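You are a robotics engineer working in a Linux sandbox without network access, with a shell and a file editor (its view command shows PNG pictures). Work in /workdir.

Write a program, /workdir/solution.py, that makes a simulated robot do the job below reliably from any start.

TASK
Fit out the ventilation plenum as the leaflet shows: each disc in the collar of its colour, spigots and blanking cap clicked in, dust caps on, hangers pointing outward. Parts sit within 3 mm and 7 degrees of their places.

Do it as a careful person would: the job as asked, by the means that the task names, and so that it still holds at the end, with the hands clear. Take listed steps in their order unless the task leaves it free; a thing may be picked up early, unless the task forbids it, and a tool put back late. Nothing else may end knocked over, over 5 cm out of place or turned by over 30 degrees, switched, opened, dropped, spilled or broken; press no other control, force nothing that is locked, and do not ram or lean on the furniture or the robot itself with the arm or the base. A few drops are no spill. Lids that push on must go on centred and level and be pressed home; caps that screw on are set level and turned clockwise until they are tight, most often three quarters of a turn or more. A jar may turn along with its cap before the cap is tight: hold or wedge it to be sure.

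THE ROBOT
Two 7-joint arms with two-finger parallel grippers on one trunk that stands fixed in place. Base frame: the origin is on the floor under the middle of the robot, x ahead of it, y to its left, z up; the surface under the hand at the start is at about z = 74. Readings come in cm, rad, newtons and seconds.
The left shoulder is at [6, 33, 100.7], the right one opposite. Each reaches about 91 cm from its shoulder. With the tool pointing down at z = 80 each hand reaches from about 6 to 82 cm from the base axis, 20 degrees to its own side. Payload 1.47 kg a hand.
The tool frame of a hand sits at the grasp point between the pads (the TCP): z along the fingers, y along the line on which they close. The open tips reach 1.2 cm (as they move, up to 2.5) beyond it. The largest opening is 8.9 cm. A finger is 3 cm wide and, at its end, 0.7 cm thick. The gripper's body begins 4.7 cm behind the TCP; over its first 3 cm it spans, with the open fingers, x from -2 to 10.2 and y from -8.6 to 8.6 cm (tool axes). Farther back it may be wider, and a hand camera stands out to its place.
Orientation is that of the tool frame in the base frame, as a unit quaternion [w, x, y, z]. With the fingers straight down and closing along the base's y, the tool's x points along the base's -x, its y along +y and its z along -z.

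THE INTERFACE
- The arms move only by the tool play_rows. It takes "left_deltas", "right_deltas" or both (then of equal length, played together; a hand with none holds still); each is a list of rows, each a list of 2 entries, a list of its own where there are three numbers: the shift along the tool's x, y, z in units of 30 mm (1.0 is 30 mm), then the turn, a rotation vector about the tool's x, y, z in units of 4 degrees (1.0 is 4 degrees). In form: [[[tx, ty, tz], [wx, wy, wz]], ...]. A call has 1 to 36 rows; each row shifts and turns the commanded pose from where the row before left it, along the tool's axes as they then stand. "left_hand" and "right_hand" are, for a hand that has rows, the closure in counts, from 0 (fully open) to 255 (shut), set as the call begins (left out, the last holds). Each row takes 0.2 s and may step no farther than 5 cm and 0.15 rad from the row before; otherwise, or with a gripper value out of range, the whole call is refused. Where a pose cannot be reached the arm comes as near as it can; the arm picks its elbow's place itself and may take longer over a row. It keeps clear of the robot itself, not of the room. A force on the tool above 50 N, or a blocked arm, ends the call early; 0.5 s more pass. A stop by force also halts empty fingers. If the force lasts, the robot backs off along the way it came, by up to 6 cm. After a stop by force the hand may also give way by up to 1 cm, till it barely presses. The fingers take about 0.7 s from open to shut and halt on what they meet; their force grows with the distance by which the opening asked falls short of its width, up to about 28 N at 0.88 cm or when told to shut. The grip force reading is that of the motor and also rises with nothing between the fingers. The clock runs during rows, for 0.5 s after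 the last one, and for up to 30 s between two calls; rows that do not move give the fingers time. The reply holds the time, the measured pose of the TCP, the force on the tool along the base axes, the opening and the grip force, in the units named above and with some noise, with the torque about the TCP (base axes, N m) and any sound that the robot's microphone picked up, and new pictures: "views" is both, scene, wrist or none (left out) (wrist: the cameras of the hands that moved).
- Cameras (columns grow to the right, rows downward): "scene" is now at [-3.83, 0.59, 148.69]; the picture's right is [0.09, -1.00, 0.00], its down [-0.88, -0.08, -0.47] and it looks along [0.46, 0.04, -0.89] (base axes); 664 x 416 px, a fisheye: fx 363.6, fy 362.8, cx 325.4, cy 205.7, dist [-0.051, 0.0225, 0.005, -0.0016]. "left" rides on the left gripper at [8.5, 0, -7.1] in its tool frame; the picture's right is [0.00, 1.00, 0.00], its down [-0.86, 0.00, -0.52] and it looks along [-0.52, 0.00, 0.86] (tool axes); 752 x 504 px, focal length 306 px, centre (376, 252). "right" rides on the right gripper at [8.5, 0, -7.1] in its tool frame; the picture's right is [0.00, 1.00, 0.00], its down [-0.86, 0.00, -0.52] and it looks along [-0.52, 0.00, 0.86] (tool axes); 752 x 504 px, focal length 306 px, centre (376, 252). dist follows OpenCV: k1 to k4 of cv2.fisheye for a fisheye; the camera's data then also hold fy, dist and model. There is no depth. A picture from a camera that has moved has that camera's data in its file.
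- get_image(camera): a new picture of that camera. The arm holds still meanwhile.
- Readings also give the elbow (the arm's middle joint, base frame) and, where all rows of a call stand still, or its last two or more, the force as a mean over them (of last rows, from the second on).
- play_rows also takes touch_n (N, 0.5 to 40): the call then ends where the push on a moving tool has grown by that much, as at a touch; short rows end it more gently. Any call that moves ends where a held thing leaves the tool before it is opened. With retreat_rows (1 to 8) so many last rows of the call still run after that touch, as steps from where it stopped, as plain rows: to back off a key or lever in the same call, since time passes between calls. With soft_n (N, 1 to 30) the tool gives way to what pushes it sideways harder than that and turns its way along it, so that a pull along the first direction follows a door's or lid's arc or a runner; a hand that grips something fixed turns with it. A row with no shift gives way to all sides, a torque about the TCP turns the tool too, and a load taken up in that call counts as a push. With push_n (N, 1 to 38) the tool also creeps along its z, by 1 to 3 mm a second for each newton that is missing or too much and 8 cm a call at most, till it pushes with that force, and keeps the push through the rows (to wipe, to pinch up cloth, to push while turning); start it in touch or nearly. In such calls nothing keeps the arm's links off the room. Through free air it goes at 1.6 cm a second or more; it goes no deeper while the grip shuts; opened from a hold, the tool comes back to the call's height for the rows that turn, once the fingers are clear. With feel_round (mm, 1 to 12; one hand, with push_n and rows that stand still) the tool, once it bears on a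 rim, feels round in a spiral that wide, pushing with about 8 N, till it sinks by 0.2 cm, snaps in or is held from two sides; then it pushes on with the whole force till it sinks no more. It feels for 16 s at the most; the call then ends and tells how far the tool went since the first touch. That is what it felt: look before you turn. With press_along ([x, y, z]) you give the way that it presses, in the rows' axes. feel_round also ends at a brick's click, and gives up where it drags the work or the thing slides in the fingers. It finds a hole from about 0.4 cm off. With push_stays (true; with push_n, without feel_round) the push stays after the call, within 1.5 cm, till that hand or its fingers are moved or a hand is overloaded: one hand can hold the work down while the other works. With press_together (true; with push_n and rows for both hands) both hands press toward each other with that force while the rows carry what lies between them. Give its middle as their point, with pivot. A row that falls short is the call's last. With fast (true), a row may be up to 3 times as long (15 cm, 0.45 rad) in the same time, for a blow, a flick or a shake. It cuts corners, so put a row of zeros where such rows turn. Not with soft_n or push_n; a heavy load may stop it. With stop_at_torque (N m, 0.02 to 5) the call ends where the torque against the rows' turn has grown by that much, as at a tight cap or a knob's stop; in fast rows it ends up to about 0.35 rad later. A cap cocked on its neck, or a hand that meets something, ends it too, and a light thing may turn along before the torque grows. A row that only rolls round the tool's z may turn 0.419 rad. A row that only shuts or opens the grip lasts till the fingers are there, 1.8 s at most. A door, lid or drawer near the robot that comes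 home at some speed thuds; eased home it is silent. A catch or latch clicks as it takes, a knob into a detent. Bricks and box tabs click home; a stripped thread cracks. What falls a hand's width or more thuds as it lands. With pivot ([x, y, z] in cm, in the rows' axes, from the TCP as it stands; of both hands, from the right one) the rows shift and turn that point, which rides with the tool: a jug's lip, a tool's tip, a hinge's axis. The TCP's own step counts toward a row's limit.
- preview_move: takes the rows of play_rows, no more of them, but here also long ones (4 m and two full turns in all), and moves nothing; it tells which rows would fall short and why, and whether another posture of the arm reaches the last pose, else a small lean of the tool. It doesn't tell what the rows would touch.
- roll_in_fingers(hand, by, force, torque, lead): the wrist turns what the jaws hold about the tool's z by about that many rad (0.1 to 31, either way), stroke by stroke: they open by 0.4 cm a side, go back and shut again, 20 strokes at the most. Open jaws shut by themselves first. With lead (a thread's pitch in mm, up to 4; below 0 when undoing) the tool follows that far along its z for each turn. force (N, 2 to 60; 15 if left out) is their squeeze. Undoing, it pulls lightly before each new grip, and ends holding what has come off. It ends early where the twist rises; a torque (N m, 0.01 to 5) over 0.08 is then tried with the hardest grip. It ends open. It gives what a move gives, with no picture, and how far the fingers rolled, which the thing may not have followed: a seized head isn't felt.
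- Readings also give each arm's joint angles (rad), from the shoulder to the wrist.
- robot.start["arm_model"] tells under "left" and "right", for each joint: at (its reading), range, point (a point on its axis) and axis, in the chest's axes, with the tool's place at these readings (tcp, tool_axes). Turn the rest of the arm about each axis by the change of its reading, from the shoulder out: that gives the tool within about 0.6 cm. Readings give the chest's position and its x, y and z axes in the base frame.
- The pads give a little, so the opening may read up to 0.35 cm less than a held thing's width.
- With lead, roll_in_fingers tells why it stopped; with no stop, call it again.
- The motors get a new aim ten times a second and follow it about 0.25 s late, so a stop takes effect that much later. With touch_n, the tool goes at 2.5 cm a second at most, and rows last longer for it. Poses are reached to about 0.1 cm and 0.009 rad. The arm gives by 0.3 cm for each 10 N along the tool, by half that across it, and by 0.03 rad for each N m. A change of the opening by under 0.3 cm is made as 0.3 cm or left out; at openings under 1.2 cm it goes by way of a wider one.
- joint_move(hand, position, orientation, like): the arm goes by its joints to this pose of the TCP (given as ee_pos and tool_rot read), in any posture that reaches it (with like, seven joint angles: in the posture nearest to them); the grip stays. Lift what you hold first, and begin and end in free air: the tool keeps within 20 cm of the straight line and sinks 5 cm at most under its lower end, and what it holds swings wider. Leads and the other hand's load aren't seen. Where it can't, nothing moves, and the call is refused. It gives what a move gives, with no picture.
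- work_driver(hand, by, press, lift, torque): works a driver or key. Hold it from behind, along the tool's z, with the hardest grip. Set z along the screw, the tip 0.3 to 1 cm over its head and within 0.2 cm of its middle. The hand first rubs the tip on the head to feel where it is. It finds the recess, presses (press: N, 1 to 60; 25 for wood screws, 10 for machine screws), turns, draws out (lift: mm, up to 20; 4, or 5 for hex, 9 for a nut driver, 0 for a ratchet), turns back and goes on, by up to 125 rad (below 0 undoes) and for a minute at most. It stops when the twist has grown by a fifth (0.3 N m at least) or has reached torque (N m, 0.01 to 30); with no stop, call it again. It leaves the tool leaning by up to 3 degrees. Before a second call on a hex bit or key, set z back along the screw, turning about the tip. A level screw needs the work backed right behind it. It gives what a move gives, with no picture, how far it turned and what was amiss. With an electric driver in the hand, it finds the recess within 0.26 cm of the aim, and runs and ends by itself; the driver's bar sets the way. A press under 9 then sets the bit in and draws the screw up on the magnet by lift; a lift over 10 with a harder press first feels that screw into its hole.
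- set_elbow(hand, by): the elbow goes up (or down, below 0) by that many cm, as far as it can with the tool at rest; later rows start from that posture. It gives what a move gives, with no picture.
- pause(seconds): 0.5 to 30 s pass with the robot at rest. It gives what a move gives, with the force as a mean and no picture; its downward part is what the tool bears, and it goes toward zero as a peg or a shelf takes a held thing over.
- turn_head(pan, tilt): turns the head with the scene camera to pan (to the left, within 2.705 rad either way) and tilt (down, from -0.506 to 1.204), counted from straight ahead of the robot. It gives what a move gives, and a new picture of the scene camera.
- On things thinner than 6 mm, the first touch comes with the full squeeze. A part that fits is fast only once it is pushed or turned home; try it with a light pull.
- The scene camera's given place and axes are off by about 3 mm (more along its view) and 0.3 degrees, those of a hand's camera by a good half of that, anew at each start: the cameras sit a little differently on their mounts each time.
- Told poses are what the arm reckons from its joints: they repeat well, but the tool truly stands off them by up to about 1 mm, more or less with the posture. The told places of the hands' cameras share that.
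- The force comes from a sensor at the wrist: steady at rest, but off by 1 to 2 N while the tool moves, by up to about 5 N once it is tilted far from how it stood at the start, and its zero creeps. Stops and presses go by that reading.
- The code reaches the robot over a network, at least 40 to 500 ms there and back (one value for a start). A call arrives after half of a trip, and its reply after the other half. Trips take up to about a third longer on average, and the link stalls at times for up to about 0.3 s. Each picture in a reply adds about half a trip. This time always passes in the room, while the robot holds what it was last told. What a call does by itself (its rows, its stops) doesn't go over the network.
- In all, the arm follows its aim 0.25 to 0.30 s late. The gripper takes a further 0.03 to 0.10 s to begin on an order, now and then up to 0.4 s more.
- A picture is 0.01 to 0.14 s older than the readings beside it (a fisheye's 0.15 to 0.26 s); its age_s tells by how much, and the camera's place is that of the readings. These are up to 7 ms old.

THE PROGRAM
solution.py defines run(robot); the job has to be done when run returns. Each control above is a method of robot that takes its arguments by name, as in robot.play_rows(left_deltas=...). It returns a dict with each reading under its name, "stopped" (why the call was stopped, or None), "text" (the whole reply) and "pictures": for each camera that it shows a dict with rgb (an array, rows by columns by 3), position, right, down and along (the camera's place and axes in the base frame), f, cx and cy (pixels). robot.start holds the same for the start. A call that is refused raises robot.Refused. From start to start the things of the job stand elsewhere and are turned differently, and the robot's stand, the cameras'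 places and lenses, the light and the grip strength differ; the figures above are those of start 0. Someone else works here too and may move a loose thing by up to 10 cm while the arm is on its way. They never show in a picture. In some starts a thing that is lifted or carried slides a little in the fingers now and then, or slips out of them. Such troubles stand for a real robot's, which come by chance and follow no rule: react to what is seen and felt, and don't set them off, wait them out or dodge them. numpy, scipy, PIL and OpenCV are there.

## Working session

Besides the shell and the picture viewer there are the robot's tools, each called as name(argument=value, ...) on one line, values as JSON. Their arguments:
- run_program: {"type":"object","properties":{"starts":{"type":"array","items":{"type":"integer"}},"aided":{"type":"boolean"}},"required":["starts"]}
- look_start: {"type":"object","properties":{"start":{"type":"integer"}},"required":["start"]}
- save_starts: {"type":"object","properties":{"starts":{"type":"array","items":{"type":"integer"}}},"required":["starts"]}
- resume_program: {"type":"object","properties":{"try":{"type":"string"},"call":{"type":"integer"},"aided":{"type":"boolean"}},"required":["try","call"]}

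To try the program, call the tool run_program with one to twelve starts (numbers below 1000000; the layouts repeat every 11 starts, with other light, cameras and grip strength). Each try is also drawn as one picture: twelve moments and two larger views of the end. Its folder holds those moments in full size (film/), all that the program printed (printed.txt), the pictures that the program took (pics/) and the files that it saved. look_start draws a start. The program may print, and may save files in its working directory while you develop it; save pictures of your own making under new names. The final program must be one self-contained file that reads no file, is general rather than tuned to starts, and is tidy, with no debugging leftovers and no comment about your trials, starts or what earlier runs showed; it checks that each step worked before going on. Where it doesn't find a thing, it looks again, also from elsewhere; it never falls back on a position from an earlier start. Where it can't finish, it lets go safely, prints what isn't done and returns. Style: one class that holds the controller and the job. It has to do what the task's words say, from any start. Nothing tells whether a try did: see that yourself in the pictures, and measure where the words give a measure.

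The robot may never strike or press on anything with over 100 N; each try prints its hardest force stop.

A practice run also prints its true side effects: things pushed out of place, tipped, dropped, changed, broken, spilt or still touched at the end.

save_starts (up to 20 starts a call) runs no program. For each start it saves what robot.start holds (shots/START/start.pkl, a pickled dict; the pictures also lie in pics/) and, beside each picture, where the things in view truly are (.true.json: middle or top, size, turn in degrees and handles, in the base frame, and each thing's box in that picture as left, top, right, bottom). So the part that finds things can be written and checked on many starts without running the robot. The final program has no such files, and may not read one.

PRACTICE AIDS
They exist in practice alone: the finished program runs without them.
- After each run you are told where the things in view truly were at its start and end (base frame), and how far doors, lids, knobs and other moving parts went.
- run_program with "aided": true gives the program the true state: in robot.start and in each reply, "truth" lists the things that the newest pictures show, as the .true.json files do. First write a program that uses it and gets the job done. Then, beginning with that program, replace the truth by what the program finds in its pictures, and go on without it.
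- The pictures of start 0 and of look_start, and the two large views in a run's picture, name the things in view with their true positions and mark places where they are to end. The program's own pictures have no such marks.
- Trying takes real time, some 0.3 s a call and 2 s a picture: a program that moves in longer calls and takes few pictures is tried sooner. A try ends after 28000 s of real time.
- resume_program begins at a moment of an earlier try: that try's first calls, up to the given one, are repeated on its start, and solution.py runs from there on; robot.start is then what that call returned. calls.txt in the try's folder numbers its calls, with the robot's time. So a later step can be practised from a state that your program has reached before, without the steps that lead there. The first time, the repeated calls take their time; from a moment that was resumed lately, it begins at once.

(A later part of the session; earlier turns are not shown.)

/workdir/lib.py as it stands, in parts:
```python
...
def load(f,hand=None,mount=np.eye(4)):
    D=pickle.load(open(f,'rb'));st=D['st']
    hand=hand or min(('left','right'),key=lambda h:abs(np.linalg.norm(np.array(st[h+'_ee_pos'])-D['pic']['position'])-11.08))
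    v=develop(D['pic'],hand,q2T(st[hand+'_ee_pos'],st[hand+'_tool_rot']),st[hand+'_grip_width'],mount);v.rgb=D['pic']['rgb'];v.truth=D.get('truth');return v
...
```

View /workdir/v/miss.png

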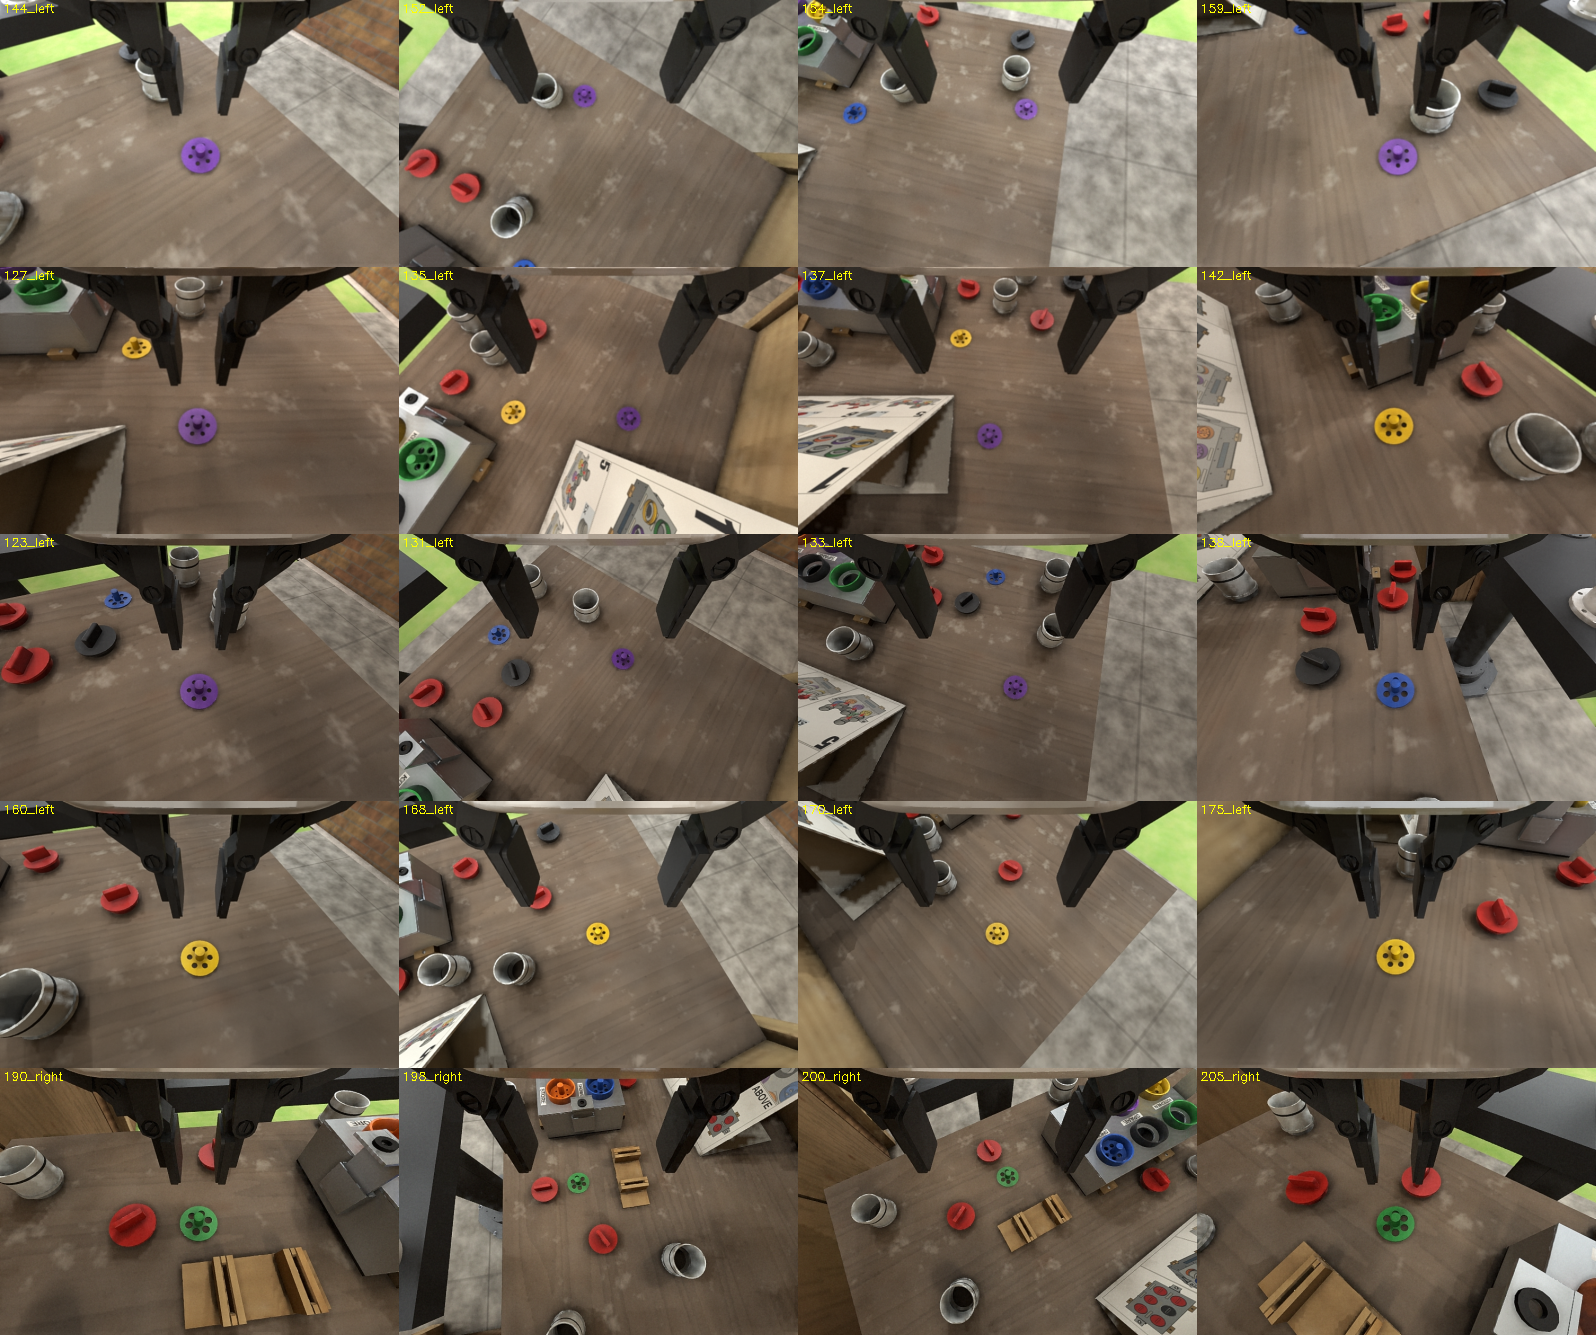

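```bash
cd /workdir; python3 - <<'E'
import cv2,json,numpy as np
H={'yellow':(19,32),'green':(50,85),'purple':(125,150)}
def where(f,c):
    im=cv2.imread(f+'.png');j=json.load(open(f+'.json'));h=cv2.cvtColor(im,cv2.COLOR_BGR2HSV);lo,hi=H[c]
    m=((h[...,0]>=lo)&(h[...,0]<=hi)&(h[...,1]>(150 if c=='yellow' else 90))&(h[...,2]>40)).astype(np.uint8)
    m=cv2.morphologyEx(m,cv2.MORPH_CLOSE,np.ones((9,9),np.uint8))
    n,l,st,cc=cv2.connectedComponentsWithStats(m)
    i=min((i for i in range(1,n) if st[i,4]>500),key=lambda i:np.hypot(*(cc[i]-(376,252))))
    d=np.array(j['along'])+(cc[i][0]-376)/j['f']*np.array(j['right'])+(cc[i][1]-252)/j['f']*np.array(j['down']);p=np.array(j['position'])
    return (p+d*(74.4-p[2])/d[2])[:2]
for s,a,b,c in [(47,'144_left','154_left','purple'),(48,'127_left','137_left','purple'),(49,'123_left','133_left','purple'),(50,'190_right','200_right','green'),(50,'160_left','170_left','yellow')]:
    p,q=(where(f'runs/031_start{s}/pics/{x}',c) for x in(a,b));print(s,c,p.round(1),q.round(1),np.linalg.norm(p-q).round(1))
E
grep -h -i "stopped" runs/02[6-9]*/log.txt runs/030*/log.txt | sed 's/.*\(stopped.*\)/\1/' | sed 's/[0-9.]\+/N/g' | cut -c1-110 | sort | uniq -c | sort -rn | head; grep -i -B3 "stopped.*force\|above 50\|limit" runs/02[6-9]*/log.txt runs/030*/log.txt | cut -c1-300 | head -60
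```

```text
47 purple [74.6 49.4] [67.5 54.5] 8.7
48 purple [71.4 39.8] [78.8 39.3] 7.4
49 purple [69.5 51.5] [72.8 56.2] 5.8
50 green [ 53.2 -27.6] [ 49.4 -22.6] 6.2
50 yellow [72.7 47.6] [72.6 47.6] 0.1
    166 stopped in row N (left hand): the force on the tool changed by as much as was asked; the commanded pose now li
    138 stopped in row N (right hand): the force on the tool changed by as much as was asked; the commanded pose now l
      4 stopped in row N (right hand): it sank and bears again, or is held from two sides; the commanded pose is now t
      4 stopped in row N (left hand): it sank and bears again, or is held from two sides; the commanded pose is now th
      2 stopped in row N (left hand): the force on the tool passed its limit at N N (the readings are from after the s
      1 stopped in row N (right hand): the held thing left the tool; the commanded pose is now the measured one
runs/026_start30/log.txt-  39   80.0  = pick: (54.31,30.01,74.17 y-120 t71.3) cpu 0.3
runs/026_start30/log.txt-  39   80.0  set_down((54.31,30.01,74.17 y-120 t71.3))
runs/026_start30/log.txt-  40   84.5   . play right=[19] > r [52.1  26.03 80.81] F[0.2, -0.2, -0.7] w4.0 q[ 0.8  1.1  0.3  0.9 -0.3  1.  -0. ] e[ 26. -12. 110.] 
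runs/026_start30/log.txt:  41   87.5   . play right=[11] touch_n=4 > r [52.07 26.11 76.91] F[0.6, -0.4, 0.5] w4.0 stopped in row 11 (right hand): the force on the tool changed by as much as was asked; the commanded pose now lies on the row's line, as far along as the tool got
--
runs/026_start30/log.txt-  51  108.5   = line_up: (57.42,7.64,85.39 y-90 t143.2) cpu 0.2
runs/026_start30/log.txt-  51  108.5   enter((57.42,7.64,85.39 y-90 t143.2))
runs/026_start30/log.txt-  52  110.1    . play left=[3] > l [57.42  7.69 91.34] F[0.0, -0.1, -0.9] w4.0 q[ 0.1  1.   1.1  1.1 -1.2  2.  -0.6] e[ 31.  25. 115.] 
runs/026_start30/log.txt:  53  113.8    . play left=[14] touch_n=4 > l [57.5   7.71 85.18] F[0.2, 2.5, 1.2] w4.0 stopped in row 14 (left hand): the force on the tool changed by as much as was asked; the commanded pose now lies on the row's line, as far along as the tool got
--
runs/026_start30/log.txt-  64  137.4  = pick: (52.00,21.38,74.17 y90 t71.3) cpu 0.2
runs/026_start30/log.txt-  64  137.4  set_down((52.00,21.38,74.17 y90 t71.3))
runs/026_start30/log.txt-  65  142.9   . play left=[24] > l [51.93 27.74 81.19] F[-0.3, -0.2, -0.5] w4.0 q[-0.6  0.3  0.6  2.3  0.5  0.7 -2. ] e[ 18.  38. 127.] 
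runs/026_start30/log.txt:  66  145.7   . play left=[11] touch_n=4 > l [52.03 27.72 77.32] F[-0.3, 0.2, 0.2] w4.0 stopped in row 11 (left hand): the force on the tool changed by as much as was asked; the commanded pose now lies on the row's line, as far along as the tool got
--
runs/026_start30/log.txt-  75  162.6   = line_up: (57.52,-19.83,85.52 y89 t143.1) cpu 0.1
runs/026_start30/log.txt-  75  162.6   enter((57.52,-19.83,85.52 y89 t143.1))
runs/026_start30/log.txt-  76  164.2    . play left=[3] > l [ 57.53 -19.76  91.43] F[-0.1, -0.3, -0.9] w4.0 q[0.5 0.7 0.3 1.4 0.4 0.7 1.9] e[ 26.  21. 119.] 
runs/026_start30/log.txt:  77  168.0    . play left=[14] touch_n=4 > l [ 57.52 -19.81  85.29] F[0.2, 0.7, -0.2] w4.0 stopped in row 14 (left hand): the force on the tool changed by as much as was asked; the commanded pose now lies on the row's line, as far along as the tool got
--
runs/026_start30/log.txt-  89  189.7   = line_up: (53.60,-14.48,84.57 y30 t180.0) cpu 0.1
runs/026_start30/log.txt-  89  189.7   enter((53.60,-14.48,84.57 y30 t180.0))
runs/026_start30/log.txt-  90  191.2    . play right=[3] > r [ 53.69 -14.56  88.11] F[0.1, -0.4, 0.2] w1.25 q[ 0.4  0.2 -0.   2.   0.   0.9 -0.2] e[ 17. -29. 128.] 
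runs/026_start30/log.txt:  91  193.9    . play right=[9] touch_n=4 > r [ 53.54 -14.44  84.56] F[0.4, -0.3, 0.6] w1.25 stopped in row 9 (right hand): the force on the tool changed by as much as was asked; the commanded pose now lies on the row's line, as far along as the tool got
--
runs/026_start30/log.txt- 102  211.3   = line_up: (62.01,2.51,84.56 y15 t180.0) cpu 0.1
runs/026_start30/log.txt- 102  211.3   enter((62.01,2.51,84.56 y15 t180.0))
runs/026_start30/log.txt- 103  212.9    . play right=[3] > r [62.05  2.49 88.2 ] F[0.1, -0.1, 0.2] w1.25 q[ 0.6  0.8 -0.   1.2  0.   1.2  0.3] e[ 26. -20. 118.] 
runs/026_start30/log.txt: 104  215.6    . play right=[9] touch_n=4 > r [61.99  2.49 84.56] F[0.2, -0.2, 0.7] w1.25 stopped in row 9 (right hand): the force on the tool changed by as much as was asked; the commanded pose now lies on the row's line, as far along as the tool got
--
runs/026_start30/log.txt- 116  236.3   = line_up: (53.77,2.49,84.62 y-15 t180.0) cpu 0.1
runs/026_start30/log.txt- 116  236.3   enter((53.77,2.49,84.62 y-15 t180.0))
runs/026_start30/log.txt- 117  237.9    . play left=[3] > l [53.88  2.45 88.27] F[-0.3, -0.4, -0.1] w1.25 q[ 0.5  0.4  0.   1.8 -0.   1.   0.3] e[ 20.  24. 125.] 
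runs/026_start30/log.txt: 118  240.7    . play left=[9] touch_n=4 > l [53.82  2.54 84.61] F[-0.1, -0.1, 0.3] w1.25 stopped in row 9 (left hand): the force on the tool changed by as much as was asked; the commanded pose now lies on the row's line, as far along as the tool got
--
runs/026_start30/log.txt- 129  256.3   = line_up: (53.78,-6.02,84.57 y-30 t180.0) cpu 0.2
runs/026_start30/log.txt- 129  256.3   enter((53.78,-6.02,84.57 y-30 t180.0))
runs/026_start30/log.txt- 130  257.9    . play left=[3] > l [53.76 -6.06 88.18] F[-0.3, -0.2, -0.2] w1.25 q[ 0.7  0.6  0.   1.5 -0.   1.1  0.2] e[ 22.  20. 122.] 
runs/026_start30/log.txt: 131  260.6    . play left=[9] touch_n=4 > l [53.78 -6.04 84.6 ] F[0.0, -0.3, 0.7] w1.25 stopped in row 9 (left hand): the force on the tool changed by as much as was asked; the commanded pose now lies on the row's line, as far along as the tool got
--
runs/026_start30/log.txt- 155  301.9   = line_up: (62.06,-6.00,86.02 y-90 t179.9) cpu 0.2
runs/026_start30/log.txt- 155  301.9   enter((62.06,-6.00,86.02 y-90 t179.9))
runs/026_start30/log.txt- 156  303.5    . play left=[3] > l [62.03 -5.93 89.27] F[-0.2, -0.1, 0.1] w0.8 q[ 0.6  0.9  0.   1.  -0.   1.3 -1. ] e[ 27.  19. 116.] 
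runs/026_start30/log.txt: 157  305.9    . play left=[8] touch_n=4 > l [62.1  -5.97 86.09] F[-0.7, 0.0, 0.1] w0.8 stopped in row 8 (left hand): the force on the tool changed by as much as was asked; the commanded pose now lies on the row's line, as far along as the tool got
--
runs/026_start30/log.txt- 168  326.1   = line_up: (53.77,2.46,85.81 y-60 t179.9) cpu 0.2
runs/026_start30/log.txt- 168  326.1   enter((53.77,2.46,85.81 y-60 t179.9))
runs/026_start30/log.txt- 169  327.7    . play left=[3] > l [53.79  2.55 88.97] F[-0.2, -0.1, -0.5] w5.6 q[ 0.5  0.4  0.   1.7 -0.   1.  -0.5] e[ 20.  25. 126.] 
runs/026_start30/log.txt: 170  330.2    . play left=[8] touch_n=4 > l [53.75  2.45 85.9 ] F[0.1, -0.1, 0.0] w5.6 stopped in row 8 (left hand): the force on the tool changed by as much as was asked; the commanded pose now lies on the row's line, as far along as the tool got
--
runs/026_start30/log.txt- 182  351.0   = line_up: (53.79,-14.54,85.74 y-15 t179.8) cpu 0.2
runs/026_start30/log.txt- 182  351.0   enter((53.79,-14.54,85.74 y-15 t179.8))
runs/026_start30/log.txt- 183  352.8    . play right=[3] > r [ 53.8  -14.63  88.89] F[0.0, 0.1, -0.2] w5.6 q[ 0.7  0.2 -0.4  2.   0.1  0.9  0.6] e[ 16. -27. 128.] 
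runs/026_start30/log.txt: 184  355.3    . play right=[8] touch_n=4 > r [ 53.8  -14.51  85.8 ] F[-0.2, -0.4, 1.0] w5.6 stopped in row 8 (right hand): the force on the tool changed by as much as was asked; the commanded pose now lies on the row's line, as far along as the tool got
--
runs/026_start30/log.txt- 195  373.9   = line_up: (61.85,-14.50,86.05 y15 t170.2) cpu 0.2
runs/026_start30/log.txt- 195  373.9   enter((61.85,-14.50,86.05 y15 t170.2))
runs/026_start30/log.txt- 196  375.5    . play right=[3] > r [ 61.89 -14.47  89.29] F[0.0, -0.4, 0.0] w5.6 q[ 0.5  0.4 -0.2  1.8  0.1  0.8 -0. ] e[ 20. -26. 126.] 
runs/026_start30/log.txt: 197  378.0    . play right=[8] touch_n=4 > r [ 61.87 -14.48  86.13] F[0.0, -0.1, 0.8] w5.6 stopped in row 8 (right hand): the force on the tool changed by as much as was asked; the commanded pose now lies on the row's line, as far along as the tool got
--
```

```bash
cd /workdir; grep -B4 -A3 "passed its limit" runs/0[23]*/log.txt | cut -c1-330 | head -70
```

```text
runs/020_start12/log.txt-  62  141.6    fit (57.49,-6.00,74.06 y0 t0.0) -> (57.53,-6.02,74.06 y-0 t0.0) sup 0.28
runs/020_start12/log.txt-  62  141.6   = line_up: (57.53,-19.89,85.62 y89 t143.0) cpu 0.1
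runs/020_start12/log.txt-  62  141.6   enter((57.53,-19.89,85.62 y89 t143.0))
runs/020_start12/log.txt-  63  143.2    . play right=[3] > r [ 57.44 -19.86  91.45] F[1.5, 0.6, -0.2] w4.0 q[ 0.4  0.5  0.2  1.6 -0.6  1.4 -0.8] e[ 22. -26. 124.] 
runs/020_start12/log.txt:  64  145.5    . play right=[14] touch_n=4 > r [ 57.47 -19.72  88.64] F[1.7, 0.7, -0.5] w4.0 stopped in row 9 (right hand): the force on the tool passed its limit at 50 N (the readings are from after the stop); the commanded pose is now the me
runs/020_start12/log.txt-  65  147.4    . play right=[6] push_n=10 > r [ 57.51 -19.84  86.53] F[1.6, 0.2, -0.2] w4.0 
runs/020_start12/log.txt-  65  147.4   = enter: True cpu 0.0
runs/020_start12/log.txt-  65  147.4   press_home()
--
runs/020_start13/log.txt-  91  241.4    fit (57.56,-0.96,74.08 y0 t0.0) -> (57.58,-0.98,74.08 y0 t0.0) sup 0.29
runs/020_start13/log.txt-  91  241.4   = line_up: (57.58,-14.75,85.67 y90 t146.1) cpu 0.1
runs/020_start13/log.txt-  91  241.4   enter((57.58,-14.75,85.67 y90 t146.1))
runs/020_start13/log.txt-  92  243.7    . play right=[4] > r [ 57.66 -14.77  91.52] F[0.1, -0.2, -0.7] w3.99 q[ 0.1  0.6  0.6  1.5 -0.8  1.6 -0.7] e[ 26. -28. 122.] 
runs/020_start13/log.txt:  93  246.2    . play right=[14] touch_n=4 > r [ 57.59 -14.75  88.55] F[-0.2, 0.1, -0.9] w3.99 stopped in row 9 (right hand): the force on the tool passed its limit at 50 N (the readings are from after the stop); the commanded pose is now the me
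runs/020_start13/log.txt-  94  248.2    . play right=[6] push_n=10 > r [ 57.62 -14.93  86.79] F[-0.6, -3.4, -0.1] w3.99 
runs/020_start13/log.txt-  94  248.2   = enter: True cpu 0.0
runs/020_start13/log.txt-  94  248.2   press_home()
--
runs/020_start16/log.txt- 191  358.3    . play right=[3] > r [53.67  0.47 88.84] F[0.0, 0.1, 0.4] w5.52 q[ 0.5  0.4  0.1  1.7 -0.   1.  -0.4] e[ 21. -24. 125.] 
runs/020_start16/log.txt- 192  360.9    . play right=[8] touch_n=4 > r [53.67  0.49 85.76] F[-0.3, 0.0, 1.0] w5.52 stopped in row 8 (right hand): the force on the tool changed by as much as was asked; the commanded pose now lies on the row's line, as far along as t
runs/020_start16/log.txt- 192  360.9   = enter: True cpu 0.0
runs/020_start16/log.txt- 192  360.9   press_home()
runs/020_start16/log.txt: 193  362.5    . play right=[6] push_n=36 > r [53.73  0.53 85.47] F[-3.4, -1.9, 3.2] w5.52 heard: snap | stopped in row 5 (right hand): the force on the tool passed its limit at 50 N (the readings are from after the stop); the commanded pose is now the me
runs/020_start16/log.txt- 193  362.5   = press_home: True cpu 0.0
runs/020_start16/log.txt- 193  362.5   let_go((53.75,0.62,81.91 y60 t0.0))
runs/020_start16/log.txt- 194  364.0    . play right=[1] right_hand=57 > r [53.72  0.53 85.46] F[0.0, 0.1, 0.8] w6.92 
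--
runs/023_start22/log.txt- 155  308.8    . play left=[6] push_n=10 > l [38.53 22.52 85.92] F[-10.0, -1.3, 11.2] w5.61 
runs/023_start22/log.txt- 155  308.8   = enter: True cpu 0.0
runs/023_start22/log.txt- 155  308.8   press_home()
runs/023_start22/log.txt- 156  310.9    . play left=[6] push_n=36 > l [38.59 22.5  85.8 ] F[-21.8, 3.2, 36.5] w5.61 
runs/023_start22/log.txt: 157  312.2    . play left=[4] touch_n=36 > l [38.68 22.55 85.49] F[3.0, -1.3, -7.1] w5.61 heard: snap | stopped in row 3 (left hand): the force on the tool passed its limit at 52 N (the readings are from after the stop); the commanded pose is now the measured one
runs/023_start22/log.txt- 157  312.2   = press_home: True cpu 0.0
runs/023_start22/log.txt- 157  312.2   let_go((38.63,22.54,81.98 y90 t0.0))
runs/023_start22/log.txt- 158  313.8    . play left=[1] left_hand=57 > l [38.68 22.55 85.49] F[-0.2, -0.4, -0.2] w6.87 
--
runs/026_start34/log.txt- 238  479.5    . play left=[6] push_n=10 > l [61.99  2.52 85.87] F[-5.6, 2.4, 9.6] w5.6 
runs/026_start34/log.txt- 238  479.5   = enter: True cpu 0.0
runs/026_start34/log.txt- 238  479.5   press_home()
runs/026_start34/log.txt- 239  481.3    . play left=[6] push_n=36 > l [62.07  2.48 85.71] F[-18.2, 11.7, 36.8] w5.6 
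runs/026_start34/log.txt: 240  482.5    . play left=[4] touch_n=36 > l [62.04  2.49 85.6 ] F[-2.7, 0.6, 1.9] w5.6 heard: snap | stopped in row 3 (left hand): the force on the tool passed its limit at 54 N (the readings are from after the stop); the commanded pose is now the measured one
runs/026_start34/log.txt- 240  482.5   = press_home: True cpu 0.0
runs/026_start34/log.txt- 240  482.5   let_go((62.03,2.43,81.77 y-30 t0.0))
runs/026_start34/log.txt- 241  483.9    . play left=[1] left_hand=57 > l [62.05  2.48 85.59] F[-0.1, -0.8, -0.4] w6.92 
--
runs/027_start41/log.txt- 211  427.1    . play left=[8] touch_n=4 > l [61.96  2.58 85.86] F[-0.1, -0.1, 0.6] w5.52 stopped in row 8 (left hand): the force on the tool changed by as much as was asked; the commanded pose now lies on the row's line, as far along as the tool got
runs/027_start41/log.txt- 211  427.1   = enter: True cpu 0.0
runs/027_start41/log.txt- 211  427.1   press_home()
runs/027_start41/log.txt- 212  429.1    . play left=[6] push_n=36 > l [62.06  2.52 85.73] F[-15.9, 10.0, 34.7] w5.52 
runs/027_start41/log.txt: 213  430.4    . play left=[4] touch_n=36 > l [62.01  2.55 85.62] F[-2.9, 1.1, 3.9] w5.52 heard: snap | stopped in row 4 (left hand): the force on the tool passed its limit at 56 N (the readings are from after the stop); the commanded pose is now the measured one
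runs/027_start41/log.txt- 213  430.4   = press_home: True cpu 0.0
runs/027_start41/log.txt- 213  430.4   let_go((62.06,2.45,81.85 y-30 t0.0))
runs/027_start41/log.txt- 214  432.0    . play left=[1] left_hand=57 > l [62.    2.55 85.61] F[0.0, -0.5, 0.3] w6.92 
```

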